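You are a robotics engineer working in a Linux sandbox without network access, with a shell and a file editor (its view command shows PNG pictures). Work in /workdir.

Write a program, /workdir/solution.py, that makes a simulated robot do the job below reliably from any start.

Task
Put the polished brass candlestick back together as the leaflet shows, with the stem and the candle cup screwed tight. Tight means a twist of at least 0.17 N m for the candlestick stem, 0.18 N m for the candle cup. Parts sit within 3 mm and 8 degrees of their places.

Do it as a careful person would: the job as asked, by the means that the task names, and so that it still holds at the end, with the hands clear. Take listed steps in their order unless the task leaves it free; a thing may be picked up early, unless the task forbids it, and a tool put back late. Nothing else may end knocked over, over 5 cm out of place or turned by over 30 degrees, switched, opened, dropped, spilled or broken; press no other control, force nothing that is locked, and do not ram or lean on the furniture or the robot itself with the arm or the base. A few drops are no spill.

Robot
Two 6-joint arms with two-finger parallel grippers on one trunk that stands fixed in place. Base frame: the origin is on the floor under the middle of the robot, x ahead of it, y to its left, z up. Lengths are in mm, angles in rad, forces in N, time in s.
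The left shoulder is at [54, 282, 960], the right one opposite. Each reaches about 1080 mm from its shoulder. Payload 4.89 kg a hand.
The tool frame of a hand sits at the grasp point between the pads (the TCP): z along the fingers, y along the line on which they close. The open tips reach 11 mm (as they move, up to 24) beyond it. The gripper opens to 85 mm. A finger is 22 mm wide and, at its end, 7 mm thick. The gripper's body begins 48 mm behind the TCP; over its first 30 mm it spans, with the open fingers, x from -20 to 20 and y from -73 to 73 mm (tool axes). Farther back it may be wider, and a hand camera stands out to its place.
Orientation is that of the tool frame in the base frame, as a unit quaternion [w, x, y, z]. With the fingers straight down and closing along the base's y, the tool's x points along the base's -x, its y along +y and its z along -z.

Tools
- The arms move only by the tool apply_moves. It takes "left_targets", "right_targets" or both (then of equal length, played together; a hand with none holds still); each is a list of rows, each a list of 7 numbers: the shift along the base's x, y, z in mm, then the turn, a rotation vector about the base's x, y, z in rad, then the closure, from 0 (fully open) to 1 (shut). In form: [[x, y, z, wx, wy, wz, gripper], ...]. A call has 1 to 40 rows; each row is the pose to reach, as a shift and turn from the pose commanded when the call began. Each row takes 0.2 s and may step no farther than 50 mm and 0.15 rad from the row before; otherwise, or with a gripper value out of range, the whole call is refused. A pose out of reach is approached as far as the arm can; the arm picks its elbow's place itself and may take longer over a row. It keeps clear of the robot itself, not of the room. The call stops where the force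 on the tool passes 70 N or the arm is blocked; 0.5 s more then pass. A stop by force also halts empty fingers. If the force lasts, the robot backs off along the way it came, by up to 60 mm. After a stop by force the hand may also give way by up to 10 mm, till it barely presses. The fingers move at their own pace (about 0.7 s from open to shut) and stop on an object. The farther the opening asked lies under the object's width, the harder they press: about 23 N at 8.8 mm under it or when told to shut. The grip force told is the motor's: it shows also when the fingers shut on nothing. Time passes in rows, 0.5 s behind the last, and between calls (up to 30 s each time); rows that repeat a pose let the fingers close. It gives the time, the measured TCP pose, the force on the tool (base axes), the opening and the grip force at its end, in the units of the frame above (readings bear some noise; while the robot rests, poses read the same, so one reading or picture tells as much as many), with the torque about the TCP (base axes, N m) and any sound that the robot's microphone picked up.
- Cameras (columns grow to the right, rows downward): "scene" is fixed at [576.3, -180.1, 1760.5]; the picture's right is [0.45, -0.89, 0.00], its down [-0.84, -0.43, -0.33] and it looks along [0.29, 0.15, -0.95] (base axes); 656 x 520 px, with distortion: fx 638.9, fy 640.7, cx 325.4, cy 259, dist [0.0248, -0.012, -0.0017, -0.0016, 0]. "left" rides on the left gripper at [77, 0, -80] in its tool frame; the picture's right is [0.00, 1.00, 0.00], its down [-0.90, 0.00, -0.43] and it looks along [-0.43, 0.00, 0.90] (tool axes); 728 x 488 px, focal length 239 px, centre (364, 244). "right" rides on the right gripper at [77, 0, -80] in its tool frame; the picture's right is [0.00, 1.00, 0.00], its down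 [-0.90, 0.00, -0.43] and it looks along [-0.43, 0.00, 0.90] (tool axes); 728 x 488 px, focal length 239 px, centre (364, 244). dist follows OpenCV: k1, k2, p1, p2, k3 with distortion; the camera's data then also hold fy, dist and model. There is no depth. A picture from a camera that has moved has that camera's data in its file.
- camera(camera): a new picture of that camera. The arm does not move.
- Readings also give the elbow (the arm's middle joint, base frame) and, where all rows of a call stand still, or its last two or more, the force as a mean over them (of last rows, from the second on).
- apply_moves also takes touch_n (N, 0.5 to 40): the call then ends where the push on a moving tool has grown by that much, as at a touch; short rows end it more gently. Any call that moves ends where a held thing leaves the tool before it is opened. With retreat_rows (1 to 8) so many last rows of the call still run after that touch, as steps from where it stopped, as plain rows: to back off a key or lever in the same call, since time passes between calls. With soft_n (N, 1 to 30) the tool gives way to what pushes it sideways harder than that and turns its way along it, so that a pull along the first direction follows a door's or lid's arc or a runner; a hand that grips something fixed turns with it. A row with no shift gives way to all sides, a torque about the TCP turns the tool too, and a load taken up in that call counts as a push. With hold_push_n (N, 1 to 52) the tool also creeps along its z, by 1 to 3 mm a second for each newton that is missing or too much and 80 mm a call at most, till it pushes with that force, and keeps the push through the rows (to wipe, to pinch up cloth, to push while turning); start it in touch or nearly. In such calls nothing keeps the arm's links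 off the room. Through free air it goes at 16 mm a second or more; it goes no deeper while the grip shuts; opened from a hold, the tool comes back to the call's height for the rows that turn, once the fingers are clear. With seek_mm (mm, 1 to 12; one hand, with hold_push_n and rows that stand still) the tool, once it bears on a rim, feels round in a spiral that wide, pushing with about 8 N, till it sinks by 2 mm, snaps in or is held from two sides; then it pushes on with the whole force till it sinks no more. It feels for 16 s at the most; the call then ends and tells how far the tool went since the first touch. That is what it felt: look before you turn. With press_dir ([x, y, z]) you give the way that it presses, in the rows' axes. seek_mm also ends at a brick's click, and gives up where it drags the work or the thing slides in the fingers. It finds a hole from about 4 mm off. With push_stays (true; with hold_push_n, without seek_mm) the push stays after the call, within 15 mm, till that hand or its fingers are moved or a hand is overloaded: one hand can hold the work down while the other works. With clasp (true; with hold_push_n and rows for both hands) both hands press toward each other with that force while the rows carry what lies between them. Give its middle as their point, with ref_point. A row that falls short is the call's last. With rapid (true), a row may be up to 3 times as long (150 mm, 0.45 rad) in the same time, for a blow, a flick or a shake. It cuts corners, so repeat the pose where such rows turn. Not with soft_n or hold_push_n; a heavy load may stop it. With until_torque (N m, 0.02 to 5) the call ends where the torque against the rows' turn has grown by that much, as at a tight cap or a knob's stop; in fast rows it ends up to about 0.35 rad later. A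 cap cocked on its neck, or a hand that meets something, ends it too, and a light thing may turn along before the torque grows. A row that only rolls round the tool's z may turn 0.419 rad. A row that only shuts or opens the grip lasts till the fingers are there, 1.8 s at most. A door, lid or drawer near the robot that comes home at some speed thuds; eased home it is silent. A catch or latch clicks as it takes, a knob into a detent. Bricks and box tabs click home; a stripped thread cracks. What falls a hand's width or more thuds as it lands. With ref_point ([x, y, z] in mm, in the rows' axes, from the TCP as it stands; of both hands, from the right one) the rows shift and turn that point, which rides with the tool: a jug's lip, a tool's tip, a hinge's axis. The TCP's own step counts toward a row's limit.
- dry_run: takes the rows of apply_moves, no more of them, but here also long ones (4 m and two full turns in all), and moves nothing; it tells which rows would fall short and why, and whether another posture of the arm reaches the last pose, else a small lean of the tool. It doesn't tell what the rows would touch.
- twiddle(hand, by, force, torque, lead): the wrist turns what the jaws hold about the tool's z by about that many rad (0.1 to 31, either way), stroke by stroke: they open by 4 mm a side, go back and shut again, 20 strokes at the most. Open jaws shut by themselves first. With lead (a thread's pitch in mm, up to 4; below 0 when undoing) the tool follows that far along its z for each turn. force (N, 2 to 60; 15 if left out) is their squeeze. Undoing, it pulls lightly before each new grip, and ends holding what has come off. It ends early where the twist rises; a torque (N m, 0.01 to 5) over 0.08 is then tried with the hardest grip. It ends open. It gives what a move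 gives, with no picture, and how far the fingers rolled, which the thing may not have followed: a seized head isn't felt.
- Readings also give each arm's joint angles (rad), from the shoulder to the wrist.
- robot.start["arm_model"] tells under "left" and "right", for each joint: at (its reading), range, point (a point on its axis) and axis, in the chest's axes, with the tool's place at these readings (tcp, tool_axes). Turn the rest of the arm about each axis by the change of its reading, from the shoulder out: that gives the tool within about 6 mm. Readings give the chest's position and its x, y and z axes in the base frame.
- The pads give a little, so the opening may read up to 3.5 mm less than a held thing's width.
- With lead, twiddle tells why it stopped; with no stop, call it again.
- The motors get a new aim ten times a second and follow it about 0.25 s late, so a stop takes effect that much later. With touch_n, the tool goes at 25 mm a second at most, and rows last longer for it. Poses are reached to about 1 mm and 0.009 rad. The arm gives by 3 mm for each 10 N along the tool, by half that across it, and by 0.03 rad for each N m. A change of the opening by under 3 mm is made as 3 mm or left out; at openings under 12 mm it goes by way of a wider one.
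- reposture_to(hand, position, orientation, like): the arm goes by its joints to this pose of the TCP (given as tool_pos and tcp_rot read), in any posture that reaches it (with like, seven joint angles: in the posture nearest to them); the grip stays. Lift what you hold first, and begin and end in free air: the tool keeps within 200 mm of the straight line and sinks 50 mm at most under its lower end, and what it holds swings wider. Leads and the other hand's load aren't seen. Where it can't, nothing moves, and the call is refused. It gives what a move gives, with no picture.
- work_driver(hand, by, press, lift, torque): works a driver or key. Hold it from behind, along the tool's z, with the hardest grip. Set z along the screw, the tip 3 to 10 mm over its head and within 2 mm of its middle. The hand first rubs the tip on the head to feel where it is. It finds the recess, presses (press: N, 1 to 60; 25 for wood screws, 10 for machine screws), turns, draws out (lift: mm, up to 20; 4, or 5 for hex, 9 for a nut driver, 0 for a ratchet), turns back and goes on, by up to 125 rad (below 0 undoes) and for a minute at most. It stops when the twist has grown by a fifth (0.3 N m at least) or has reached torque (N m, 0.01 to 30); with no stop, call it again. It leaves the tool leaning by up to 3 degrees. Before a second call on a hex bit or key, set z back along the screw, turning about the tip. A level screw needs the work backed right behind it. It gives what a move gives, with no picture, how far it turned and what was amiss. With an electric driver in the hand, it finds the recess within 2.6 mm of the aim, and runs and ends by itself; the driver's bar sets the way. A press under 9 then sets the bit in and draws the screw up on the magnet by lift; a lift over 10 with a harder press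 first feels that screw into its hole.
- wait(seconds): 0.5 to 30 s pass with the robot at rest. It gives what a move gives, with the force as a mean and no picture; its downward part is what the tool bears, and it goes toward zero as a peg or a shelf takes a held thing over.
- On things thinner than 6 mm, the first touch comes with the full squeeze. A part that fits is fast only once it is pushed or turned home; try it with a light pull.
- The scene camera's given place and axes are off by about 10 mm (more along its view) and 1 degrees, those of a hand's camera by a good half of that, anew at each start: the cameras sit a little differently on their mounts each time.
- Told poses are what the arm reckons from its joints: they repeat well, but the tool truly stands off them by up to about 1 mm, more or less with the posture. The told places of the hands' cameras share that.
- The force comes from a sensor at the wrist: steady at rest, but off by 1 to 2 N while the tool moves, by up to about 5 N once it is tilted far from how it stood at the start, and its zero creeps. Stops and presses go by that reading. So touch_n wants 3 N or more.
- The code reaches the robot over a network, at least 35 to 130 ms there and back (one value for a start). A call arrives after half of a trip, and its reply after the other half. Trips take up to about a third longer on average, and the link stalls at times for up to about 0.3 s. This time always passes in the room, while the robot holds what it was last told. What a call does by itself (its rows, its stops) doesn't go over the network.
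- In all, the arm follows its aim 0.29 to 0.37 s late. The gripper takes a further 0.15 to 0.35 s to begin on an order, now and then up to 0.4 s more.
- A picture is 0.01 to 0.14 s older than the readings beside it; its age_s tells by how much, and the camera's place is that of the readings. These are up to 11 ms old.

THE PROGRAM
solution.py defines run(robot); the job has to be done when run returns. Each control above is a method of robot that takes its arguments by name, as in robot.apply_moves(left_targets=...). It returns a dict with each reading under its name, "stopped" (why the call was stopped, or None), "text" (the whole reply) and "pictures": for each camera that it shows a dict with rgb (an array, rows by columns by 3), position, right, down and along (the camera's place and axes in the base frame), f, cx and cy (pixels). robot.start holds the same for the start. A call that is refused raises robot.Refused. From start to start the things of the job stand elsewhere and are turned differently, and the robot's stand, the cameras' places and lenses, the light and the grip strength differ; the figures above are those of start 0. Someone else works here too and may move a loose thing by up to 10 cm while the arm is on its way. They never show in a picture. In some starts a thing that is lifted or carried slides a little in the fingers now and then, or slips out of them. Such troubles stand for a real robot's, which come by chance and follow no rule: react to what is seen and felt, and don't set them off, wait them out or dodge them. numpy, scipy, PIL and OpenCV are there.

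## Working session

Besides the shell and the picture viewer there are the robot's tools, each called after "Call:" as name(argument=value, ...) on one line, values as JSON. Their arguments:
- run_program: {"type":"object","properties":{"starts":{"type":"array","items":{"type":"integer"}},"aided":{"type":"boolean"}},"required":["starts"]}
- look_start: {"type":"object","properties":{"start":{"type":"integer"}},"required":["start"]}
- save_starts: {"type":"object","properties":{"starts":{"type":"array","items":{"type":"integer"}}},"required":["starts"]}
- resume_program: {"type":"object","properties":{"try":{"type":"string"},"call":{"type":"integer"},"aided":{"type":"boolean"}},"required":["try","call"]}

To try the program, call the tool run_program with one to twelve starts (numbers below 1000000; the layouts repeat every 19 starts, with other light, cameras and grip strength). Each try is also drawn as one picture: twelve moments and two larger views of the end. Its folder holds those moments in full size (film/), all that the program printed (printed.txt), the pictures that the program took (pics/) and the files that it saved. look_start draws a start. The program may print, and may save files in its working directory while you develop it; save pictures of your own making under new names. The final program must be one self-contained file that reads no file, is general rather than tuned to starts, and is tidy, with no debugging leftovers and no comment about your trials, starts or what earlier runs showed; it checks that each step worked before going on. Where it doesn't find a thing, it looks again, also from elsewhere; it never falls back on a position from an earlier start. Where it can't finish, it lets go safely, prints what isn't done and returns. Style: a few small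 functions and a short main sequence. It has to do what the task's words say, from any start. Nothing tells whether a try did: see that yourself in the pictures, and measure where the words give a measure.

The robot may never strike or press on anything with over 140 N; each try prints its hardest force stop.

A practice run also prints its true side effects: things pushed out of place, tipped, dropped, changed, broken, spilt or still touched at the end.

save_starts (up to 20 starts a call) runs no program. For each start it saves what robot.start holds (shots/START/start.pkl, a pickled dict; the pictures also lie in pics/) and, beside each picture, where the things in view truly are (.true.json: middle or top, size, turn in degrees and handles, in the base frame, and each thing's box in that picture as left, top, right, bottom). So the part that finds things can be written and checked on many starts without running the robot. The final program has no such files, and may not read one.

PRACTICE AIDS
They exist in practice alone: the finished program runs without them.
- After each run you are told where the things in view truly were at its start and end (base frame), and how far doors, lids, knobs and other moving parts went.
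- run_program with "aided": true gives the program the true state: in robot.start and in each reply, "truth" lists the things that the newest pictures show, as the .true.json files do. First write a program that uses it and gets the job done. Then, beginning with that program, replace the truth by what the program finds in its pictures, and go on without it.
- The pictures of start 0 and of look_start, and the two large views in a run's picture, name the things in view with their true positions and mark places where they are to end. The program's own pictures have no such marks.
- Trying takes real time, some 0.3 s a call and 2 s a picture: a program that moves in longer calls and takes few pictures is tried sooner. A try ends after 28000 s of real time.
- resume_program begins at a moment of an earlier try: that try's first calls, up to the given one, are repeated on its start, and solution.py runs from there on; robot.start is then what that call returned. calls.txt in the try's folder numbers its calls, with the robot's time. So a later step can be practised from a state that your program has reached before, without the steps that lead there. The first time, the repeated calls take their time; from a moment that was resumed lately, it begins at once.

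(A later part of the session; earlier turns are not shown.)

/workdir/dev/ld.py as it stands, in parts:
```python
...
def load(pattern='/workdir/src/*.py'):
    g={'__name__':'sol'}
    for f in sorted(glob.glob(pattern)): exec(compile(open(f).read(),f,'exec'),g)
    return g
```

Call:
run_program(starts=[19,20,21,22,23,24,25,26,27,28], aided=true)

```text
start 19: the program ran to its end; ended at 10 s after 9 calls; force stops 0; side effects: none; picture: runs/011_start19/film.png
truly, at the start (base frame, mm): candlestick foot middle [803.0, -89.0, 771.0], turned 121.0 degrees; lotus collar middle [847.0, 82.0, 754.0], turned -129.0 degrees; screen bracket middle [835.0, -313.0, 760.0], turned 86.0 degrees; drip pan middle [731.0, 163.0, 751.0], turned 161.0 degrees; altar candle middle [945.0, 135.0, 790.0], turned -87.0 degrees; butterfly screen middle [898.0, -349.0, 804.0], turned -88.0 degrees; candlestick stem middle [940.0, 245.0, 799.0], turned -87.0 degrees; candle cup middle [815.0, -477.0, 765.0], turned 30.0 degrees; first candlestick board middle [882.0, 202.0, 750.0], turned -87.0 degrees; second candlestick board middle [842.0, -351.0, 753.0], turned -88.0 degrees
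truly, at the end (base frame, mm): candlestick foot middle [803.0, -89.0, 771.0], turned 121.0 degrees; lotus collar middle [847.0, 82.0, 754.0], turned -129.0 degrees; screen bracket middle [835.0, -313.0, 760.0], turned 86.0 degrees; drip pan middle [731.0, 163.0, 751.0], turned 161.0 degrees; altar candle middle [945.0, 135.0, 790.0], turned -87.0 degrees; butterfly screen middle [898.0, -349.0, 804.0], turned -88.0 degrees; candlestick stem middle [940.0, 245.0, 799.0], turned -87.0 degrees; candle cup middle [815.0, -477.0, 765.0], turned 30.0 degrees; second candlestick board middle [842.0, -351.0, 753.0], turned -88.0 degrees; first candlestick board middle [882.0, 202.0, 750.0], turned -87.0 degrees

start 20: the program ran to its end; ended at 9 s after 9 calls; force stops 0; side effects: none; picture: runs/011_start20/film.png
truly, at the start (base frame, mm): candlestick foot middle [747.0, -4.0, 771.0], turned 63.0 degrees; lotus collar middle [719.0, 224.0, 754.0], turned -44.0 degrees; screen bracket middle [710.0, -306.0, 760.0], turned -23.0 degrees; drip pan middle [597.0, 382.0, 753.0], turned 171.0 degrees; altar candle middle [784.0, 240.0, 790.0], turned -94.0 degrees; butterfly screen middle [758.0, -291.0, 804.0], turned -89.0 degrees; candlestick stem middle [791.0, 350.0, 799.0], turned -94.0 degrees; candle cup middle [620.0, -406.0, 765.0], turned 119.0 degrees; second candlestick board middle [701.0, -292.0, 753.0], turned -89.0 degrees; first candlestick board middle [728.0, 314.0, 750.0], turned -94.0 degrees
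truly, at the end (base frame, mm): candlestick foot middle [747.0, -4.0, 771.0], turned 63.0 degrees; lotus collar middle [719.0, 224.0, 754.0], turned -44.0 degrees; screen bracket middle [710.0, -306.0, 760.0], turned -23.0 degrees; drip pan middle [597.0, 382.0, 753.0], turned 171.0 degrees; altar candle middle [784.0, 240.0, 790.0], turned -94.0 degrees; butterfly screen middle [758.0, -291.0, 804.0], turned -89.0 degrees; candlestick stem middle [791.0, 350.0, 799.0], turned -94.0 degrees; candle cup middle [620.0, -406.0, 765.0], turned 119.0 degrees; second candlestick board middle [701.0, -292.0, 753.0], turned -89.0 degrees; first candlestick board middle [728.0, 314.0, 750.0], turned -94.0 degrees

start 21: the program ran to its end; ended at 10 s after 9 calls; force stops 0; side effects: none; picture: runs/011_start21/film.png
truly, at the start (base frame, mm): candlestick foot middle [857.0, 38.0, 771.0], turned 124.0 degrees; lotus collar middle [775.0, 309.0, 754.0], turned -21.0 degrees; screen bracket middle [777.0, -364.0, 760.0], turned -58.0 degrees; drip pan middle [762.0, 412.0, 753.0], turned 56.0 degrees; altar candle middle [876.0, 280.0, 790.0], turned -81.0 degrees; butterfly screen middle [826.0, -295.0, 804.0], turned -87.0 degrees; candlestick stem middle [859.0, 389.0, 799.0], turned -81.0 degrees; candle cup middle [770.0, -293.0, 765.0], turned 125.0 degrees; first candlestick board middle [806.0, 340.0, 750.0], turned -81.0 degrees; second candlestick board middle [769.0, -298.0, 753.0], turned -87.0 degrees
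truly, at the end (base frame, mm): candlestick foot middle [857.0, 38.0, 771.0], turned 124.0 degrees; lotus collar middle [775.0, 309.0, 754.0], turned -21.0 degrees; screen bracket middle [777.0, -364.0, 760.0], turned -58.0 degrees; drip pan middle [762.0, 412.0, 753.0], turned 56.0 degrees; altar candle middle [876.0, 280.0, 790.0], turned -81.0 degrees; butterfly screen middle [826.0, -295.0, 804.0], turned -87.0 degrees; candlestick stem middle [859.0, 389.0, 799.0], turned -81.0 degrees; candle cup middle [770.0, -293.0, 765.0], turned 125.0 degrees; second candlestick board middle [769.0, -298.0, 753.0], turned -87.0 degrees; first candlestick board middle [806.0, 340.0, 750.0], turned -81.0 degrees

start 22: the program ran to its end; ended at 9 s after 9 calls; force stops 0; side effects: none; picture: runs/011_start22/film.png
truly, at the start (base frame, mm): candlestick foot middle [839.0, 88.0, 771.0], turned 141.0 degrees; lotus collar middle [784.0, 504.0, 754.0], turned -140.0 degrees; screen bracket middle [820.0, -341.0, 760.0], turned 110.0 degrees; drip pan middle [655.0, 262.0, 751.0], turned -30.0 degrees; altar candle middle [874.0, 298.0, 790.0], turned -98.0 degrees; butterfly screen middle [850.0, -249.0, 804.0], turned -79.0 degrees; candlestick stem middle [890.0, 406.0, 799.0], turned -98.0 degrees; candle cup middle [731.0, -374.0, 765.0], turned 166.0 degrees; first candlestick board middle [825.0, 376.0, 750.0], turned -98.0 degrees; second candlestick board middle [795.0, -260.0, 753.0], turned -79.0 degrees
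truly, at the end (base frame, mm): candlestick foot middle [839.0, 88.0, 771.0], turned 141.0 degrees; lotus collar middle [784.0, 504.0, 754.0], turned -140.0 degrees; screen bracket middle [820.0, -341.0, 760.0], turned 110.0 degrees; drip pan middle [655.0, 262.0, 751.0], turned -30.0 degrees; altar candle middle [874.0, 298.0, 790.0], turned -98.0 degrees; butterfly screen middle [850.0, -249.0, 804.0], turned -79.0 degrees; candlestick stem middle [890.0, 406.0, 799.0], turned -98.0 degrees; candle cup middle [731.0, -374.0, 765.0], turned 166.0 degrees; second candlestick board middle [795.0, -260.0, 753.0], turned -79.0 degrees; first candlestick board middle [825.0, 376.0, 750.0], turned -98.0 degrees

start 23: the program ran to its end; ended at 9 s after 9 calls; force stops 0; side effects: none; picture: runs/011_start23/film.png
truly, at the start (base frame, mm): candlestick foot middle [809.0, -100.0, 771.0], turned -55.0 degrees; lotus collar middle [948.0, 46.0, 754.0], turned 11.0 degrees; screen bracket middle [763.0, -400.0, 760.0], turned 177.0 degrees; drip pan middle [723.0, 147.0, 753.0], turned 163.0 degrees; altar candle middle [901.0, 105.0, 790.0], turned -85.0 degrees; butterfly screen middle [853.0, -445.0, 804.0], turned -94.0 degrees; candlestick stem middle [891.0, 214.0, 799.0], turned -85.0 degrees; candle cup middle [863.0, -538.0, 765.0], turned 25.0 degrees; second candlestick board middle [796.0, -441.0, 753.0], turned -94.0 degrees; first candlestick board middle [835.0, 169.0, 750.0], turned -85.0 degrees
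truly, at the end (base frame, mm): candlestick foot middle [809.0, -100.0, 771.0], turned -55.0 degrees; lotus collar middle [948.0, 46.0, 754.0], turned 11.0 degrees; screen bracket middle [763.0, -400.0, 760.0], turned 177.0 degrees; drip pan middle [723.0, 147.0, 753.0], turned 163.0 degrees; altar candle middle [901.0, 105.0, 790.0], turned -85.0 degrees; butterfly screen middle [853.0, -445.0, 804.0], turned -94.0 degrees; candlestick stem middle [891.0, 214.0, 799.0], turned -85.0 degrees; candle cup middle [863.0, -538.0, 765.0], turned 25.0 degrees; second candlestick board middle [796.0, -441.0, 753.0], turned -94.0 degrees; first candlestick board middle [835.0, 169.0, 750.0], turned -85.0 degrees

start 24: the program ran to its end; ended at 10 s after 9 calls; force stops 0; side effects: none; picture: runs/011_start24/film.png
truly, at the start (base frame, mm): candlestick foot middle [730.0, -111.0, 771.0], turned -14.0 degrees; lotus collar middle [848.0, 320.0, 754.0], turned 27.0 degrees; screen bracket middle [642.0, -408.0, 760.0], turned 73.0 degrees; drip pan middle [717.0, 268.0, 753.0], turned -114.0 degrees; altar candle middle [777.0, 161.0, 790.0], turned -97.0 degrees; butterfly screen middle [728.0, -407.0, 804.0], turned -85.0 degrees; candlestick stem middle [790.0, 270.0, 799.0], turned -97.0 degrees; candle cup middle [634.0, -470.0, 765.0], turned -174.0 degrees; first candlestick board middle [725.0, 237.0, 750.0], turned -97.0 degrees; second candlestick board middle [672.0, -411.0, 753.0], turned -85.0 degrees
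truly, at the end (base frame, mm): candlestick foot middle [730.0, -111.0, 771.0], turned -14.0 degrees; lotus collar middle [848.0, 320.0, 754.0], turned 27.0 degrees; screen bracket middle [642.0, -408.0, 760.0], turned 73.0 degrees; drip pan middle [717.0, 268.0, 753.0], turned -114.0 degrees; altar candle middle [777.0, 161.0, 790.0], turned -97.0 degrees; butterfly screen middle [728.0, -407.0, 804.0], turned -85.0 degrees; candlestick stem middle [790.0, 270.0, 799.0], turned -97.0 degrees; candle cup middle [634.0, -470.0, 765.0], turned -174.0 degrees; first candlestick board middle [725.0, 237.0, 750.0], turned -97.0 degrees; second candlestick board middle [672.0, -411.0, 753.0], turned -85.0 degrees

start 25: the program ran to its end; ended at 10 s after 9 calls; force stops 0; side effects: none; picture: runs/011_start25/film.png
truly, at the start (base frame, mm): candlestick foot middle [717.0, -35.0, 771.0], turned 28.0 degrees; lotus collar middle [761.0, 343.0, 754.0], turned 98.0 degrees; screen bracket middle [656.0, -441.0, 760.0], turned 30.0 degrees; drip pan middle [552.0, 186.0, 753.0], turned -24.0 degrees; altar candle middle [743.0, 165.0, 790.0], turned -92.0 degrees; butterfly screen middle [708.0, -415.0, 804.0], turned -84.0 degrees; candlestick stem middle [746.0, 275.0, 799.0], turned -92.0 degrees; candle cup middle [689.0, -529.0, 765.0], turned 29.0 degrees; first candlestick board middle [685.0, 237.0, 750.0], turned -92.0 degrees; second candlestick board middle [652.0, -422.0, 753.0], turned -84.0 degrees; candlestick leaflet middle [996.0, -54.0, 873.0], turned -96.0 degrees
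truly, at the end (base frame, mm): candlestick foot middle [717.0, -35.0, 771.0], turned 28.0 degrees; lotus collar middle [761.0, 343.0, 754.0], turned 98.0 degrees; screen bracket middle [656.0, -441.0, 760.0], turned 30.0 degrees; drip pan middle [552.0, 186.0, 753.0], turned -24.0 degrees; altar candle middle [743.0, 165.0, 790.0], turned -92.0 degrees; butterfly screen middle [708.0, -415.0, 804.0], turned -84.0 degrees; candlestick stem middle [746.0, 275.0, 799.0], turned -92.0 degrees; candle cup middle [689.0, -529.0, 765.0], turned 29.0 degrees; first candlestick board middle [685.0, 237.0, 750.0], turned -92.0 degrees; second candlestick board middle [652.0, -422.0, 753.0], turned -84.0 degrees

start 26: the program ran to its end; ended at 9 s after 9 calls; force stops 0; side effects: none; picture: runs/011_start26/film.png
truly, at the start (base frame, mm): candlestick foot middle [874.0, -193.0, 771.0], turned 117.0 degrees; lotus collar middle [760.0, 106.0, 754.0], turned 132.0 degrees; screen bracket middle [770.0, -422.0, 760.0], turned -2.0 degrees; drip pan middle [788.0, 280.0, 753.0], turned 134.0 degrees; altar candle middle [869.0, 137.0, 790.0], turned -96.0 degrees; butterfly screen middle [832.0, -448.0, 804.0], turned -84.0 degrees; candlestick stem middle [880.0, 247.0, 799.0], turned -96.0 degrees; candle cup middle [719.0, -554.0, 765.0], turned 166.0 degrees; second candlestick board middle [776.0, -454.0, 753.0], turned -84.0 degrees; first candlestick board middle [816.0, 213.0, 750.0], turned -96.0 degrees; candlestick leaflet middle [1109.0, -196.0, 873.0], turned -84.0 degrees
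truly, at the end (base frame, mm): candlestick foot middle [874.0, -193.0, 771.0], turned 117.0 degrees; lotus collar middle [760.0, 106.0, 754.0], turned 132.0 degrees; screen bracket middle [770.0, -422.0, 760.0], turned -2.0 degrees; drip pan middle [788.0, 280.0, 753.0], turned 134.0 degrees; altar candle middle [869.0, 137.0, 790.0], turned -96.0 degrees; butterfly screen middle [832.0, -448.0, 804.0], turned -84.0 degrees; candlestick stem middle [880.0, 247.0, 799.0], turned -96.0 degrees; candle cup middle [719.0, -554.0, 765.0], turned 166.0 degrees; first candlestick board middle [816.0, 213.0, 750.0], turned -96.0 degrees; second candlestick board middle [776.0, -454.0, 753.0], turned -84.0 degrees

start 27: the program ran to its end; ended at 10 s after 9 calls; force stops 0; side effects: none; picture: runs/011_start27/film.png
truly, at the start (base frame, mm): candlestick foot middle [680.0, -22.0, 771.0], turned 157.0 degrees; lotus collar middle [829.0, 301.0, 754.0], turned 28.0 degrees; screen bracket middle [666.0, -397.0, 760.0], turned -142.0 degrees; drip pan middle [585.0, 195.0, 753.0], turned 91.0 degrees; altar candle middle [771.0, 179.0, 790.0], turned -91.0 degrees; butterfly screen middle [753.0, -280.0, 804.0], turned -94.0 degrees; candlestick stem middle [773.0, 289.0, 799.0], turned -91.0 degrees; candle cup middle [701.0, -271.0, 765.0], turned -108.0 degrees; second candlestick board middle [697.0, -276.0, 753.0], turned -94.0 degrees; first candlestick board middle [713.0, 250.0, 750.0], turned -91.0 degrees
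truly, at the end (base frame, mm): candlestick foot middle [680.0, -22.0, 771.0], turned 157.0 degrees; lotus collar middle [829.0, 301.0, 754.0], turned 28.0 degrees; screen bracket middle [666.0, -397.0, 760.0], turned -142.0 degrees; drip pan middle [585.0, 195.0, 753.0], turned 91.0 degrees; altar candle middle [771.0, 179.0, 790.0], turned -91.0 degrees; butterfly screen middle [753.0, -280.0, 804.0], turned -94.0 degrees; candlestick stem middle [773.0, 289.0, 799.0], turned -91.0 degrees; candle cup middle [701.0, -271.0, 765.0], turned -108.0 degrees; second candlestick board middle [697.0, -276.0, 753.0], turned -94.0 degrees; first candlestick board middle [713.0, 250.0, 750.0], turned -91.0 degrees

start 28: the program ran to its end; ended at 9 s after 9 calls; force stops 0; side effects: none; picture: runs/011_start28/film.png
truly, at the start (base frame, mm): candlestick foot middle [848.0, 105.0, 771.0], turned 14.0 degrees; lotus collar middle [694.0, 477.0, 754.0], turned 16.0 degrees; screen bracket middle [730.0, -175.0, 760.0], turned -90.0 degrees; drip pan middle [664.0, 384.0, 753.0], turned -136.0 degrees; altar candle middle [865.0, 292.0, 790.0], turned -91.0 degrees; butterfly screen middle [857.0, -245.0, 804.0], turned -90.0 degrees; candlestick stem middle [866.0, 402.0, 799.0], turned -91.0 degrees; candle cup middle [722.0, -249.0, 765.0], turned 142.0 degrees; second candlestick board middle [800.0, -245.0, 753.0], turned -90.0 degrees; first candlestick board middle [805.0, 362.0, 750.0], turned -91.0 degrees
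truly, at the end (base frame, mm): candlestick foot middle [848.0, 105.0, 771.0], turned 14.0 degrees; lotus collar middle [694.0, 477.0, 754.0], turned 16.0 degrees; screen bracket middle [730.0, -175.0, 760.0], turned -90.0 degrees; drip pan middle [664.0, 384.0, 753.0], turned -136.0 degrees; altar candle middle [865.0, 292.0, 790.0], turned -91.0 degrees; butterfly screen middle [857.0, -245.0, 804.0], turned -90.0 degrees; candlestick stem middle [866.0, 402.0, 799.0], turned -91.0 degrees; candle cup middle [722.0, -249.0, 765.0], turned 142.0 degrees; second candlestick board middle [800.0, -245.0, 753.0], turned -90.0 degrees; first candlestick board middle [805.0, 362.0, 750.0], turned -91.0 degrees
```

```bash
cd /workdir && ls . src dev runs tmp | head -150 && cat src/a_shapes.py
```

```text
.:
dev
pics
runs
shots
solution.py
src
start0
tab.py
tmp

dev:
base0.py
bundle.py
bundle2.py
cal0.py
cal1.py
cal12.pkl
cal12b.pkl
cal12c.pkl
cal12d.pkl
chk13.py
col.py
grip.py
grip2.py
grip3.py
ld.py
lines.pkl
mont.py
rect.py
rect2.py
shim.py
tr.py
viz.py

runs:
002_start6
003_start0
004_start12
005_start13
006_start13
007_start13
008_start13
009_start13
010_start1
010_start10
010_start11
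010_start14
010_start16
010_start2
010_start3
010_start5
010_start6
010_start7
010_start8
010_start9
011_start19
011_start20
011_start21
011_start22
011_start23
011_start24
011_start25
011_start26
011_start27
011_start28

src:
a_shapes.py
b_parts.py
c_vision.py

tmp:
a.png
b.png
collect.py
g.png
m1.png
m2.png
side.py
from functools import lru_cache

import cv2
import numpy as np
from scipy.spatial.transform import Rotation

inv, norm = np.linalg.inv, np.linalg.norm


# ---------------------------------------------------------------- geometry

def frame(position=(0, 0, 0), turn=(0, 0, 0)):
    """A pose as a 4 x 4 matrix, from a position and a rotation vector."""
    pose = np.eye(4)
    pose[:3, :3], pose[:3, 3] = Rotation.from_rotvec(turn).as_matrix(), position
    return pose


def downward(position, yaw=0, lean=0):
    """A tool pose with the fingers down. At yaw 0 the camera is on the robot's side and a lean points the tips away."""
    return frame(position, (0, 0, np.radians(yaw))) @ frame(turn=(0, np.radians(180 - lean), 0))


def raised(pose, height):
    return frame((0, 0, height)) @ pose


def carry(pose, points):
    return points @ pose[:3, :3].T + pose[:3, 3]


def turn_of(pose):
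    return Rotation.from_matrix(pose[:3, :3]).as_rotvec()


def unit(vectors):
    return vectors / (norm(vectors, axis=-1, keepdims=True) + 1e-9)


def between(a, b, gap):
    """Points spread from a to b, about gap apart."""
    count = int(norm(np.subtract(b, a)) / gap) + 1
    return np.add(a, np.multiply.outer((np.arange(count) + 0.5) / count, np.subtract(b, a)))


class Solid:
    """An anticlockwise outline, spun round z or, given a span, drawn out along the last of its axes."""

    def __init__(self, outline, span=None, axes=(0, 1, 2)):
        self.outline, self.span, self.axes = np.array(outline, float), span, list(axes)
        self.origin = self.outline.min(0) - 30
        mask = np.zeros((4 * (np.ptp(self.outline, axis=0) + 60)).astype(int)[::-1], np.uint8)
        cv2.fillPoly(mask, [np.int32(64 * (self.outline - self.origin))], 1, shift=4)
        self.field = (cv2.distanceTransform(1 - mask, cv2.DIST_L2, 5) - cv2.distanceTransform(mask, cv2.DIST_L2, 5)) / 4
        ends = span or np.arange(4) * np.pi / 2
        self.corners = np.concatenate([self.place(self.outline, end) for end in ends])
        self.middle = (self.corners.min(0) + self.corners.max(0)) / 2
        self.radius = norm(self.corners - self.middle, axis=1).max() + 0.5

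    def place(self, flat, third):
        """Points or directions of the outline's plane in space, at a depth or at an angle round z."""
        u, v, third = np.broadcast_arrays(flat[..., 0], flat[..., 1], third)
        if self.span:
            return np.stack([u, v, third], -1)[..., np.argsort(self.axes)]
        return np.stack([u * np.cos(third), u * np.sin(third), v], -1)

    def distance(self, points):
        """Roughly how far points lie outside; below zero within."""
        u, v, depth = np.moveaxis(points[..., self.axes], -1, 0)
        if not self.span:
            u, v = np.hypot(u, v), depth
        rows, columns = self.field.shape
        flat = self.field[np.clip(4 * (v - self.origin[1]) + 0.5, 0, rows - 1).astype(int),
                          np.clip(4 * (u - self.origin[0]) + 0.5, 0, columns - 1).astype(int)]
        return np.maximum(flat, np.maximum(self.span[0] - depth, depth - self.span[1])) if self.span else flat

    def seams(self):
        """Samples along the edges between facets: point, direction and the two facets' normals."""
        found = []
        following = np.roll(self.outline, -1, 0)
        along = unit(following - self.outline)
        normals = along[:, ::-1] * [1, -1]
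        for a, b, step, normal, before in zip(self.outline, following, along, normals, np.roll(normals, 1, 0)):
            side = between(a, b, 1.5)
            if self.span:
                up = self.place(np.zeros(2), 1)
                found.append((self.place(a, between(*self.span, 1.5)), up, self.place(before, 0), self.place(normal, 0)))
                found += [(self.place(side, end), self.place(step, 0), self.place(normal, 0), sign * up)
                          for end, sign in zip(self.span, (-1, 1))]
                continue
            if a[0] > 0:
                ring = between(0, 2 * np.pi, min(1.5 / a[0], 0.25))
                found.append((self.place(a, ring), self.place(np.array([1, 0]), ring + np.pi / 2),
                              self.place(before, ring), self.place(normal, ring)))
            if max(a[0], b[0]) > 0:
                ring = np.arange(40)[:, None] * np.pi / 20
                found.append((self.place(side, ring), self.place(step, ring),
                              self.place(normal, ring - np.pi / 40), self.place(normal, ring + np.pi / 40)))
        return np.concatenate([np.stack(np.broadcast_arrays(*seam), -2).reshape(-1, 4, 3) for seam in found])


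def box(x, y, z):
    return Solid([(x[0], y[0]), (x[1], y[0]), (x[1], y[1]), (x[0], y[1])], z)


def mirrored(half):
    return list(half) + [(-u, v) for u, v in half[::-1] if u]


def first_hit(bodies, eye, points):
    """How far from the eye the line through each point first meets one of the (solids, pose) bodies."""
    hit = np.full(len(points), np.inf)
    for solids, pose in bodies:
        start, rays = carry(inv(pose), eye), unit(points - eye) @ pose[:3, :3]
        for solid in solids:
            nearest = rays @ (solid.middle - start)
            chord = solid.radius ** 2 - norm(solid.middle - start) ** 2 + nearest ** 2
            near = np.flatnonzero((chord > 0) & (nearest > 0))
            reach = nearest[near, None] + np.sqrt(chord[near, None]) * np.linspace(-1, 1, 60)
            inside = solid.distance(start + reach[..., None] * rays[near, None]) < 0
            hit[near] = np.minimum(hit[near], np.where(inside, reach, np.inf).min(1))
    return hit
```

```bash
cd /workdir && cat src/b_parts.py src/c_vision.py
```

```text
# ---------------------------------------------------------------- the parts and the gripper

class Part:
    """A rigid thing. Its origin is the middle of its underside, its z points up as it is to stand."""

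    def __init__(self, name, solids, colour="brass", seams=()):
        self.name, self.solids, self.colour = name, solids, colour
        self.points, self.along, self.left, self.right = np.concatenate([*seams, *(s.seams() for s in solids)]).swapaxes(0, 1)
        self.sharp = (self.left * self.right).sum(1) < 0.88
        self.middle = (self.points.min(0) + self.points.max(0)) / 2


MOUNT = np.array([[0, -0.90259, -0.4305, 77], [1, 0, 0, 0], [0, -0.4305, 0.90259, -80], [0, 0, 0, 1]])
NODES = [corner for z in (19.1, 37.3, 55.5) for corner in ((8.5, z - 3.3), (10.6, z), (8.6, z + 3.5))]
WING = [(6, 0), (6, 51.3), (14.4, 45.3), (24.4, 40.8), (33.6, 43.6), (39, 53.5), (35.6, 65.8), (27.8, 71.2), (41, 75), (50.5, 87.5),
        (53.2, 103), (47.5, 112.3), (34.4, 111.8), (18.2, 103), (6, 91), (4.5, 97.7), (0, 100.7)]
FOOT = Part("foot", [Solid([(0, 0), (61.8, 0), (61.6, 4.5), (53.3, 10.6), (50.5, 13), (24, 21), (13, 32), (13, 40), (3.7, 40), (3.7, 60.3),
                            (2.8, 62), (0, 62)])])
COLLAR = Part("collar", [Solid([(4.1, 0), (21, 0), (23.2, 8.7), (14, 11.5), (4.1, 12)])])
STEM = Part("stem", [Solid([(0, 0), (11.2, 0), (11.2, 2.7), (8.6, 8.3), *NODES, (8.6, 69), (12, 73), (12, 75), (3.8, 75), (3.8, 100.3),
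                            (2.8, 102), (0, 102)])])
BRACKET = Part("bracket", [Solid([(4.2, 0), (11.5, 0), (11.5, 13.8), (4.2, 13.8)]), box((10, 41), (-3.7, 3.7), (0, 8.8)),
                           box((40.8, 51.2), (-9.2, 9.2), (0, 24)), box((43.9, 48.1), (-6.3, 6.3), (20, 24))])
PAN = Part("pan", [Solid([(4, 0), (27.4, 0), (29.1, 10.8), (26.3, 11), (26.1, 4), (4, 4)])])
CUP = Part("cup", [Solid([(0, 0), (11.5, 0), (11.3, 10.6), (13.5, 13), (15.3, 34), (12, 34), (10.9, 32), (10.8, 14), (0, 14)])])
CANDLE = Part("candle", [Solid([(0, 0), (10.1, 0), (10.1, 80), (0, 85)])], colour="wax")
SCREEN = Part("screen", [Solid(mirrored(WING), (-1.5, 1.5), (1, 2, 0))])


def tip_of(width):
    """How far the finger tips reach beyond the TCP at an opening."""
    return np.sqrt(57.15 ** 2 - (width / 2 - 4.9) ** 2) - 32


@lru_cache(100)
def gripper(width):
    """The fingers, their links, the gripper's body and, last, its camera, in the tool frame."""
    y, z = width / 2, tip_of(width)
    pad = [(y, z), (y, z - 38), (y + 14, z - 38), (y + 13, z - 19), (y + 7, z)]
    links = [(y, z - 44), (6, -90), (52 + y / 2.3, -96), (y + 31, z - 53), (y + 24, z - 46), (y + 8, z - 39)]
    body = [(-38, -150), (38, -150), (38, -72), (14, -49), (-14, -49), (-38, -72)]
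    fingers = [Solid(np.multiply(outline, (side, 1)), (-half, half), (1, 2, 0))
               for side in (1, -1) for outline, half in ((pad, 11), (links, 19))]
    return [*fingers, Solid(body, (-38, 38), (0, 2, 1)), box((38, 110), (-28, 28), (-130, -70))]


def open_hand():
    """The straight stretches of the open gripper's outline, as its own camera sees it."""
    lines = np.array([
        [(-10.56, 42.66, -24), (-10.49, 42.67, 6)], [(-5.8, 42.73, 10.76), (6.1, 42.74, 10.78)],
        [(9.59, 43.74, 9.14), (9.92, 48, 8.96)], [(11.39, 48.73, 5), (11.26, 48.84, 0)],
        [(7.34, 55.53, -10), (7.56, 55.5, -21)], [(7.46, 62.2, -32.12), (7.58, 66.79, -33.89)],
        [(12.34, 73.25, -43.1), (12.38, 71.25, -58.75)], [(17.59, 35.87, -59.67), (17.77, 31.29, -64.99)],
        [(10.69, 7, -48.85), (10.86, 12, -48.86)]])
    seams = []
    for a, b in [*lines, *lines[:, ::-1] * (1, -1, 1)]:
        points = between(a, b, 0.5)
        sight = unit(MOUNT[:3, 3] - points)
        outward = np.cross(sight, unit(b - a))
        seams.append(np.stack(np.broadcast_arrays(points, unit(b - a), outward + sight, outward - sight), 1))
    return Part("gripper", [], "black", seams)


# ---------------------------------------------------------------- fitting a part to pictures

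class View:
    """A picture with its camera's pose and the grippers that may hide something in it."""

    def __init__(self, picture, pose, gains, hands=()):
        self.pose, self.hands, self.size = pose, hands, np.array(picture["rgb"].shape[1::-1])
        self.focal, self.centre = picture["f"], np.array([picture["cx"], picture["cy"]]) - 0.5
        rgb = cv2.GaussianBlur(picture["rgb"] * np.float32(gains), (0, 0), 0.6)
        red, green, blue = np.moveaxis(np.log(rgb + 8), -1, 0)
        bright = np.clip((green - 4.4) / 0.4, 0, 1)
        likeness = {"brass": np.clip((green - blue - 0.18) / 0.2, 0, 1),
                    "wax": np.clip((0.16 - abs(red - blue)) / 0.1, 0, 1) * bright,
                    "wood": np.clip((0.08 - abs(green - blue - 0.145)) / 0.04, 0, 1) * bright,
                    "black": 5.5 - green}
        self.layers = {colour: np.dstack([rgb, layer]) for colour, layer in likeness.items()}

    def project(self, points):
        seen = (points - self.pose[:3, 3]) @ self.pose[:3, :3]
        return self.centre + self.focal * seen[..., :2] / np.maximum(seen[..., 2:], 1)

    def read(self, colour, pixels):
        """Red, green, blue and the likeness to a colour at an array of pixels."""
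        return cv2.remap(self.layers[colour], pixels.astype(np.float32), None, cv2.INTER_LINEAR)


class Edges:
    """The edges of a part that one view should show: points on the part, and their normals in the picture."""

    def __init__(self, part, pose, view, others=(), most=600):
        self.view, self.colour, eye = view, part.colour, view.pose[:3, 3]
        sight = carry(inv(pose), eye) - part.points
        left, right = (sight * part.left).sum(1) > 0, (sight * part.right).sum(1) > 0
        index = np.flatnonzero((left != right) | (left & right & part.sharp))
        stride = len(index) // (2 * most) + 1
        index = index[::stride]
        points = carry(pose, part.points[index])
        beside = points + 0.5 * unit(part.left + part.right)[index] @ pose[:3, :3].T
        pixels, depth = view.project(points), norm(points - eye, axis=1)
        along = view.project(points + part.along[index] @ pose[:3, :3].T) - pixels
        normals = unit(along[:, ::-1] * [1, -1])
        normals *= np.sign((normals * (view.project(beside) - pixels)).sum(1, keepdims=True) + 1e-9)
        hit = first_hit([(part.solids, pose), *others], eye, beside)
        seen = (np.minimum(hit, first_hit(view.hands, eye, beside)) > depth - 1) & (abs(pixels - view.centre) < view.size / 2 - 4).all(1)
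        self.points, self.normals = part.points[index][seen], normals[seen]
        self.length, self.outer = stride * np.minimum(1.5 * norm(along[seen], axis=1), 3), np.isinf(hit[seen])

    def contrast(self, pixels, gap):
        """How sharply the picture changes across the edges, were they at these pixels, and how well that suits the part."""
        inner, outer = (self.view.read(self.colour, pixels + side * gap * self.normals) for side in (-1, 1))
        step = inner - outer
        change = norm(step[..., :3], axis=-1) / (norm((inner + outer)[..., :3], axis=-1) / 2 + 100)
        return change, change / (change + 0.08) + self.outer * np.clip(step[..., 3], -1, 1)

    def offsets(self, pixels, reach):
        """How far along its normal each edge lies from these pixels, and how far that can be trusted."""
        shifts = np.linspace(-1, 1, 21)[:, None] * (2 * reach + 1)
        change, match = self.contrast(pixels + shifts[..., None] * self.normals, 0.6)
        weight = (change * np.maximum(match, 0.01)) ** 2 * np.exp(-0.5 * (shifts / (reach + 0.5)) ** 2) + 1e-12
        weight /= weight.sum(0)
        offset = (weight * shifts).sum(0)
        blur = (weight * (shifts - offset) ** 2).sum(0)
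        return offset, self.length * (weight * np.maximum(match, 0)).sum(0) ** 2 / (0.3 + blur) / (1 + (offset / reach) ** 2) ** 2


def freedom(shift, turn=(0, 0, 0), pose=np.eye(4)):
    """How far a pose may be off along and about the axes of another, in mm and degrees, as six directions of change."""
    return np.diag([*shift, *np.radians(turn)]) @ np.kron(np.eye(2), pose[:3, :3].T)


def moved(part, pose, points, changes):
    """Points of a part after each of some changes of its pose: a shift, and a turn about its middle."""
    turns = Rotation.from_rotvec(changes[:, 3:]).as_matrix()
    middle = carry(pose, part.middle)
    return (carry(pose, points) - middle) @ turns.swapaxes(1, 2) + (middle + changes[:, :3])[:, None]


def changed(part, pose, change):
    middle = carry(pose, part.middle)
    return frame(middle + change[:3], change[3:]) @ frame(-middle) @ pose


def search(part, pose, views, slack, others=()):
    """The pose near the given one whose edges suit the pictures best, by narrowing random trials."""
    rng = np.random.default_rng(0)
    edges = [e for e in (Edges(part, pose, view, others, most=120) for view in views) if len(e.points)]
    trials = np.vstack([np.zeros(6), rng.standard_normal((400, 6))])
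    for _ in range(6):
        score = -0.005 * (trials ** 2).sum(1)
        for e in edges:
            pixels = e.view.project(moved(part, pose, e.points, trials @ slack))
            gap = np.clip(0.6 * pixels.std(0).mean(), 1, 0.06 * np.ptp(pixels[0], axis=0).max() + 1)
            score += e.contrast(pixels, gap)[1] @ e.length / (e.length.sum() + 30) / len(edges)
        best = trials[np.argsort(-score)[:20]]
        trials = np.vstack([best, best[rng.integers(20, size=200)] + rng.multivariate_normal(np.zeros(6), 0.6 * np.cov(best.T), 200)])
    return changed(part, pose, trials[0] @ slack)


def refine(part, pose, views, slack, others=(), reaches=(2, 1.5, 1, 0.7, 0.7)):
    """Settle a nearly right pose on the pictures' edges, by least squares."""
    change = np.zeros(6)
    edges = [e for e in (Edges(part, pose, view, others) for view in views) if len(e.points)]
    for reach in reaches:
        system, pull = np.eye(6), -change
        for e in edges:
            pixels = e.view.project(moved(part, pose, e.points, (change + np.eye(7, 6, -1) / 100) @ slack))
            slopes = ((pixels[1:] - pixels[0]) * e.normals).sum(-1) * 100
            offset, trust = e.offsets(pixels[0], reach)
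            system += 0.1 * slopes * trust @ slopes.T
            pull += 0.1 * slopes @ (trust * offset)
        change += np.linalg.solve(system, pull)
    return changed(part, pose, change @ slack)


def quality(part, pose, views, others=()):
    """From 0 to about 1: how well the pictures show the part at this pose."""
    edges = [e for e in (Edges(part, pose, view, others) for view in views) if len(e.points)]
    matched = sum(e.contrast(e.view.project(carry(pose, e.points))[None], 1.2)[1][0] @ e.length for e in edges)
    return matched / (30 + sum(e.length @ (1 + e.outer) for e in edges))


def track(part, guesses, views, slack, others=()):
    """The best fit that any of the guesses leads to, and its quality."""
    poses = [refine(part, search(part, guess, views, slack, others), views, slack, others) for guess in guesses]
    return max(((pose, quality(part, pose, views, others)) for pose in poses), key=lambda fit: fit[1])
```

```bash
cd /workdir && cat dev/ld.py dev/viz.py dev/tr.py dev/shim.py tmp/collect.py
```

```text
import glob,sys
def load(pattern='/workdir/src/*.py'):
    g={'__name__':'sol'}
    for f in sorted(glob.glob(pattern)): exec(compile(open(f).read(),f,'exec'),g)
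    return g
import sys; sys.path.insert(0,'/workdir/dev')
from ld import load
globals().update({k:v for k,v in load().items() if k!='__name__'})
import pickle
NAMES={'candlestick foot':FOOT,'lotus collar':COLLAR,'candlestick stem':STEM,'screen bracket':BRACKET,'drip pan':PAN,'candle cup':CUP,'altar candle':CANDLE,'butterfly screen':SCREEN}
def told(p):
    M=np.array([p['right'],p['down'],p['along']]).T
    u,_,vt=np.linalg.svd(M); T=np.eye(4); T[:3,:3]=u@vt; T[:3,3]=p['position']; return T
def toolpose(s,h):
    q=s[h+'_tcp_rot']; return frame(s[h+'_tool_pos'],Rotation.from_quat([q[1],q[2],q[3],q[0]]).as_rotvec())
def truepose(t):
    p=NAMES[t['name']]; y=np.radians(t['yaw']+90)
    if p is BRACKET: return frame(t['centre'],(0,0,y))@frame((-20.2,0,-12))
    if p is SCREEN: return frame(t['centre'],(0,0,y))@frame(turn=(0,-np.radians(t['tilt']),0))@frame((0,0,-56.5))
    return frame((*t['centre'][:2],t['foot_top_z'][0]))
def overlay(rgb,view,items,size=400,margin=8,label='',box=None,gamma=1):
    es=[(Edges(p,T,view,o),T) for p,T,o in items]
    if box is None:
        uv=np.concatenate([view.project(carry(T,p.points)) for p,T,o in items])
        c=(uv.min(0)+uv.max(0))/2; h=np.ptp(uv,axis=0).max()/2+margin
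    else: c,h=np.array(box[:2],float),box[2]
    s=size/(2*h)
    M=np.array([[-s,0,size/2+s*c[0]],[0,-s,size/2+s*c[1]]])
    im=cv2.warpAffine(rgb,M,(size,size),flags=cv2.INTER_CUBIC)[...,::-1].copy()
    if gamma!=1: im=(255*(im/255.)**gamma).astype(np.uint8)
    for e,T in es:
        uv=view.project(carry(T,e.points))@M[:,:2].T+M[:,2]
        for q,o in zip(uv,e.outer): cv2.circle(im,tuple(int(x) for x in np.round(q*16)),14,(255,0,0) if o else (0,0,255),-1,cv2.LINE_AA,4)
    cv2.putText(im,label,(3,12),0,.42,(0,255,0),1)
    return im
def grid(ims,cols,out):
    ims=list(ims)+[np.zeros_like(ims[0])]*(-len(ims)%cols)
    cv2.imwrite(out,np.vstack([np.hstack(ims[i:i+cols]) for i in range(0,len(ims),cols)]))
NOM=np.array([[0,-.90259,-.43050,77],[1,0,0,0],[0,-.43050,.90259,-80],[0,0,0,1]])
def F(x): return frame(x[:3],x[3:])
import json,numpy as np
def truth(i):
    TR={}
    for c in ['left','right','scene']:
        for t in json.load(open(f'/workdir/shots/{i%19}/pics/000_{c}.true.json'))['things']: TR[t['name']]=t
    return TR
if __name__=='__main__':
  for i in range(19):
    T=truth(i); l=T.get('candlestick leaflet')
    if not l: continue
    y=np.radians(l['yaw']); ex=np.array([np.cos(y),np.sin(y)]); ey=np.array([-ex[1],ex[0]])
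    rel={n.split()[-1]:((np.array(t['centre'][:2])-l['centre'][:2])@np.c_[ex,ey]) for n,t in T.items() if 'board' not in n and t is not l}
    d={n:np.hypot(max(abs(r[0])-210,0),-r[1]-l['size'][1]/2) for n,r in rel.items()}
    print(i,l['centre'],l['size'],l['yaw'],[(n,int(d[n])) for n in sorted(d,key=d.get)[:3]],'foot',int(d['foot']))


# ---- development shim: records every call and reply
import pickle as _pickle
_run = run
class _Spy:
    def __init__(s, robot):
        s._r = robot; s.Refused = robot.Refused; s.start = robot.start; s._log = [('start', {}, s._slim(robot.start))]
    def _slim(s, r):
        r = dict(r)
        if r.get('pictures'): r['pictures'] = {c: dict(p, rgb=cv2.imencode('.png', p['rgb'])[1].tobytes()) for c, p in r['pictures'].items() if c != 'scene'}
        return r
    def __getattr__(s, name):
        def call(**kw):
            r = getattr(s._r, name)(**kw); s._log.append((name, kw, s._slim(r))); return r
        return call
def run(robot):
    spy = _Spy(robot)
    try: _run(spy)
    finally: _pickle.dump(spy._log, open('log.pkl', 'wb'))

def run(robot):
    r=robot.start
    def pose(h):
        q=r[h+'_tcp_rot']; return frame(r[h+'_tool_pos'],Rotation.from_quat([*q[1:],q[0]]).as_rotvec())
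    for x,y,z,yaw,lean in [(690,380,1000,0,5),(700,150,1000,0,5),(620,280,980,0,20)]:
        rows={}
        for h,s in(('left',1),('right',-1)):
            a=pose(h); b=downward((x,s*y,z),s*yaw,lean); d=np.r_[b[:3,3]-a[:3,3],turn_of(b@inv(a))]
            rows[h+'_targets']=[[*map(float,d*min(i,9)/9),0.0] for i in range(1,12)]
        r=robot.apply_moves(**rows)
        for h in('left','right'): robot.camera(camera=h)
```

View /workdir/start0/pics/000_scene.png

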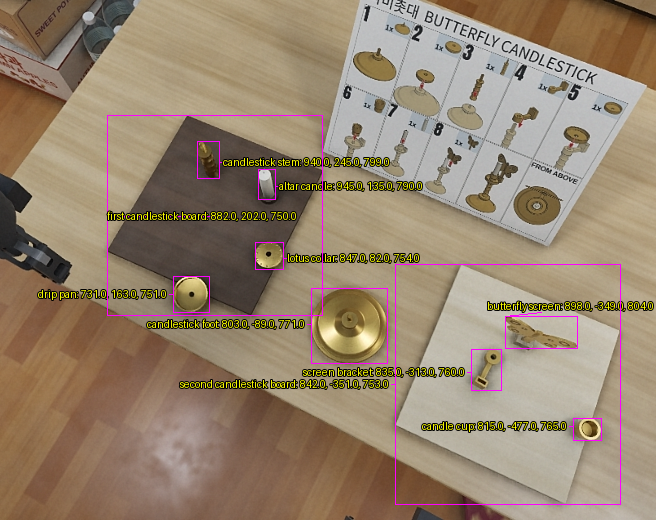

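```bash
cd /workdir && ls runs/011_start19 runs/011_start19/pics; python -c "
import pickle
L=pickle.load(open('runs/011_start19/log.pkl','rb'))
for n,kw,r in L[:4]:
    print(n,list(kw),[k for k in r])
print(L[0][2]['truth'])
print(L[1][2]['text'])
print(L[2][2]['pictures']['left'].keys())
"
```

```text
runs/011_start19:
calls.txt
film
film.png
log.pkl
pics
printed.txt
solution.py

runs/011_start19/pics:
000_left.json
000_left.png
000_right.json
000_right.png
000_scene.json
000_scene.png
002_left.json
002_left.png
003_right.json
003_right.png
006_left.json
006_left.png
007_right.json
007_right.png
009_left.json
009_left.png
010_right.json
010_right.png
start [] ['stopped', 'text', 'time_s', 'left_tool_pos', 'left_tcp_rot', 'left_wrist_force', 'left_moment', 'left_grip_width', 'left_finger_force', 'left_joint angles', 'left_elbow', 'right_tool_pos', 'right_tcp_rot', 'right_wrist_force', 'right_moment', 'right_grip_width', 'right_finger_force', 'right_joint angles', 'right_elbow', 'chest position', 'chest axes', 'truth', 'pictures', 'arm_model']
apply_moves ['left_targets', 'right_targets'] ['stopped', 'text', 'time_s', 'left_tool_pos', 'left_tcp_rot', 'left_wrist_force', 'left_mean force', 'left_moment', 'left_grip_width', 'left_finger_force', 'left_joint angles', 'left_elbow', 'right_tool_pos', 'right_tcp_rot', 'right_wrist_force', 'right_mean force', 'right_moment', 'right_grip_width', 'right_finger_force', 'right_joint angles', 'right_elbow', "left joints allow a turn about the tool's z of", "right joints allow a turn about the tool's z of", 'chest position', 'chest axes', 'truth', 'pictures']
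camera ['camera'] ['stopped', 'text', 'taken', 'truth', 'pictures']
camera ['camera'] ['stopped', 'text', 'taken', 'truth', 'pictures']
[{'name': 'candlestick foot', 'centre': [803.0, -89.0, 771.0], 'size': [124.0, 124.0, 62.0], 'yaw': 121.0, 'tilt': 0, 'foot_top_z': [740.0, 802.0]}, {'name': 'lotus collar', 'centre': [847.0, 82.0, 754.0], 'size': [46.0, 44.0, 12.0], 'yaw': -129.0, 'tilt': 0, 'foot_top_z': [748.0, 760.0]}, {'name': 'screen bracket', 'centre': [835.0, -313.0, 760.0], 'size': [23.0, 63.0, 24.0], 'yaw': 86.0, 'tilt': 0, 'foot_top_z': [748.0, 772.0]}, {'name': 'drip pan', 'centre': [731.0, 163.0, 751.0], 'size': [58.0, 57.0, 11.0], 'yaw': 161.0, 'tilt': 13, 'foot_top_z': [737.0, 765.0]}, {'name': 'altar candle', 'centre': [945.0, 135.0, 790.0], 'size': [20.0, 20.0, 85.0], 'yaw': -87.0, 'tilt': 0, 'foot_top_z': [748.0, 833.0]}, {'name': 'butterfly screen', 'centre': [898.0, -349.0, 804.0], 'size': [106.0, 4.0, 113.0], 'yaw': -88.0, 'tilt': 4, 'foot_top_z': [748.0, 861.0]}, {'name': 'candlestick stem', 'centre': [940.0, 245.0, 799.0], 'size': [24.0, 24.0, 102.0], 'yaw': -87.0, 'tilt': 0, 'foot_top_z': [748.0, 850.0]}, {'name': 'candle cup', 'centre': [815.0, -477.0, 765.0], 'size': [31.0, 31.0, 34.0], 'yaw': 30.0, 'tilt': 0, 'foot_top_z': [748.0, 782.0]}, {'name': 'first candlestick board', 'centre': [882.0, 202.0, 750.0], 'size': [270.0, 285.0, 20.0], 'yaw': -87.0, 'tilt': 0, 'foot_top_z': [740.0, 760.0]}, {'name': 'second candlestick board', 'centre': [842.0, -351.0, 753.0], 'size': [270.0, 285.0, 26.0], 'yaw': -88.0, 'tilt': 0, 'foot_top_z': [740.0, 766.0]}]
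time_s: 2.9
left_tool_pos: [689.6, 380.0, 1000.1]
left_tcp_rot: [0.045, 0.0, 0.999, 0.0]
left_wrist_force: [-0.2, -0.4, 0.0]
left_mean force: [0.0, -0.36, -0.02]
left_moment: [0.07, -0.03, -0.01]
left_grip_width: 85.1
left_finger_force: 0.0
left_joint angles: [-0.155, 0.302, 0.0, 1.616, 2.005, 1.557, -0.157]
left_elbow: [185.9, 432.9, 1365.9]
right_tool_pos: [690.0, -380.2, 1000.0]
right_tcp_rot: [0.043, 0.0, 0.999, 0.001]
right_wrist_force: [-0.2, 0.0, 0.2]
right_mean force: [-0.31, -0.01, 0.33]
right_moment: [0.0, -0.04, 0.02]
right_grip_width: 85.1
right_finger_force: 0.1
right_joint angles: [-0.157, 0.304, 0.0, 1.613, 2.002, 1.555, -0.157]
right_elbow: [186.8, -432.8, 1364.8]
left joints allow a turn about the tool's z of: [2.793, -3.142]
right joints allow a turn about the tool's z of: [3.142, -2.793]
chest position: [-0.1, 0.1, 960.0]
chest axes: [[1.0, 0.0, 0.0], [0.0, 1.0, 0.0], [0.0, 0.0, 1.0]]
dict_keys(['position', 'right', 'down', 'along', 'f', 'cx', 'cy', 'age_s', 'rgb'])
```

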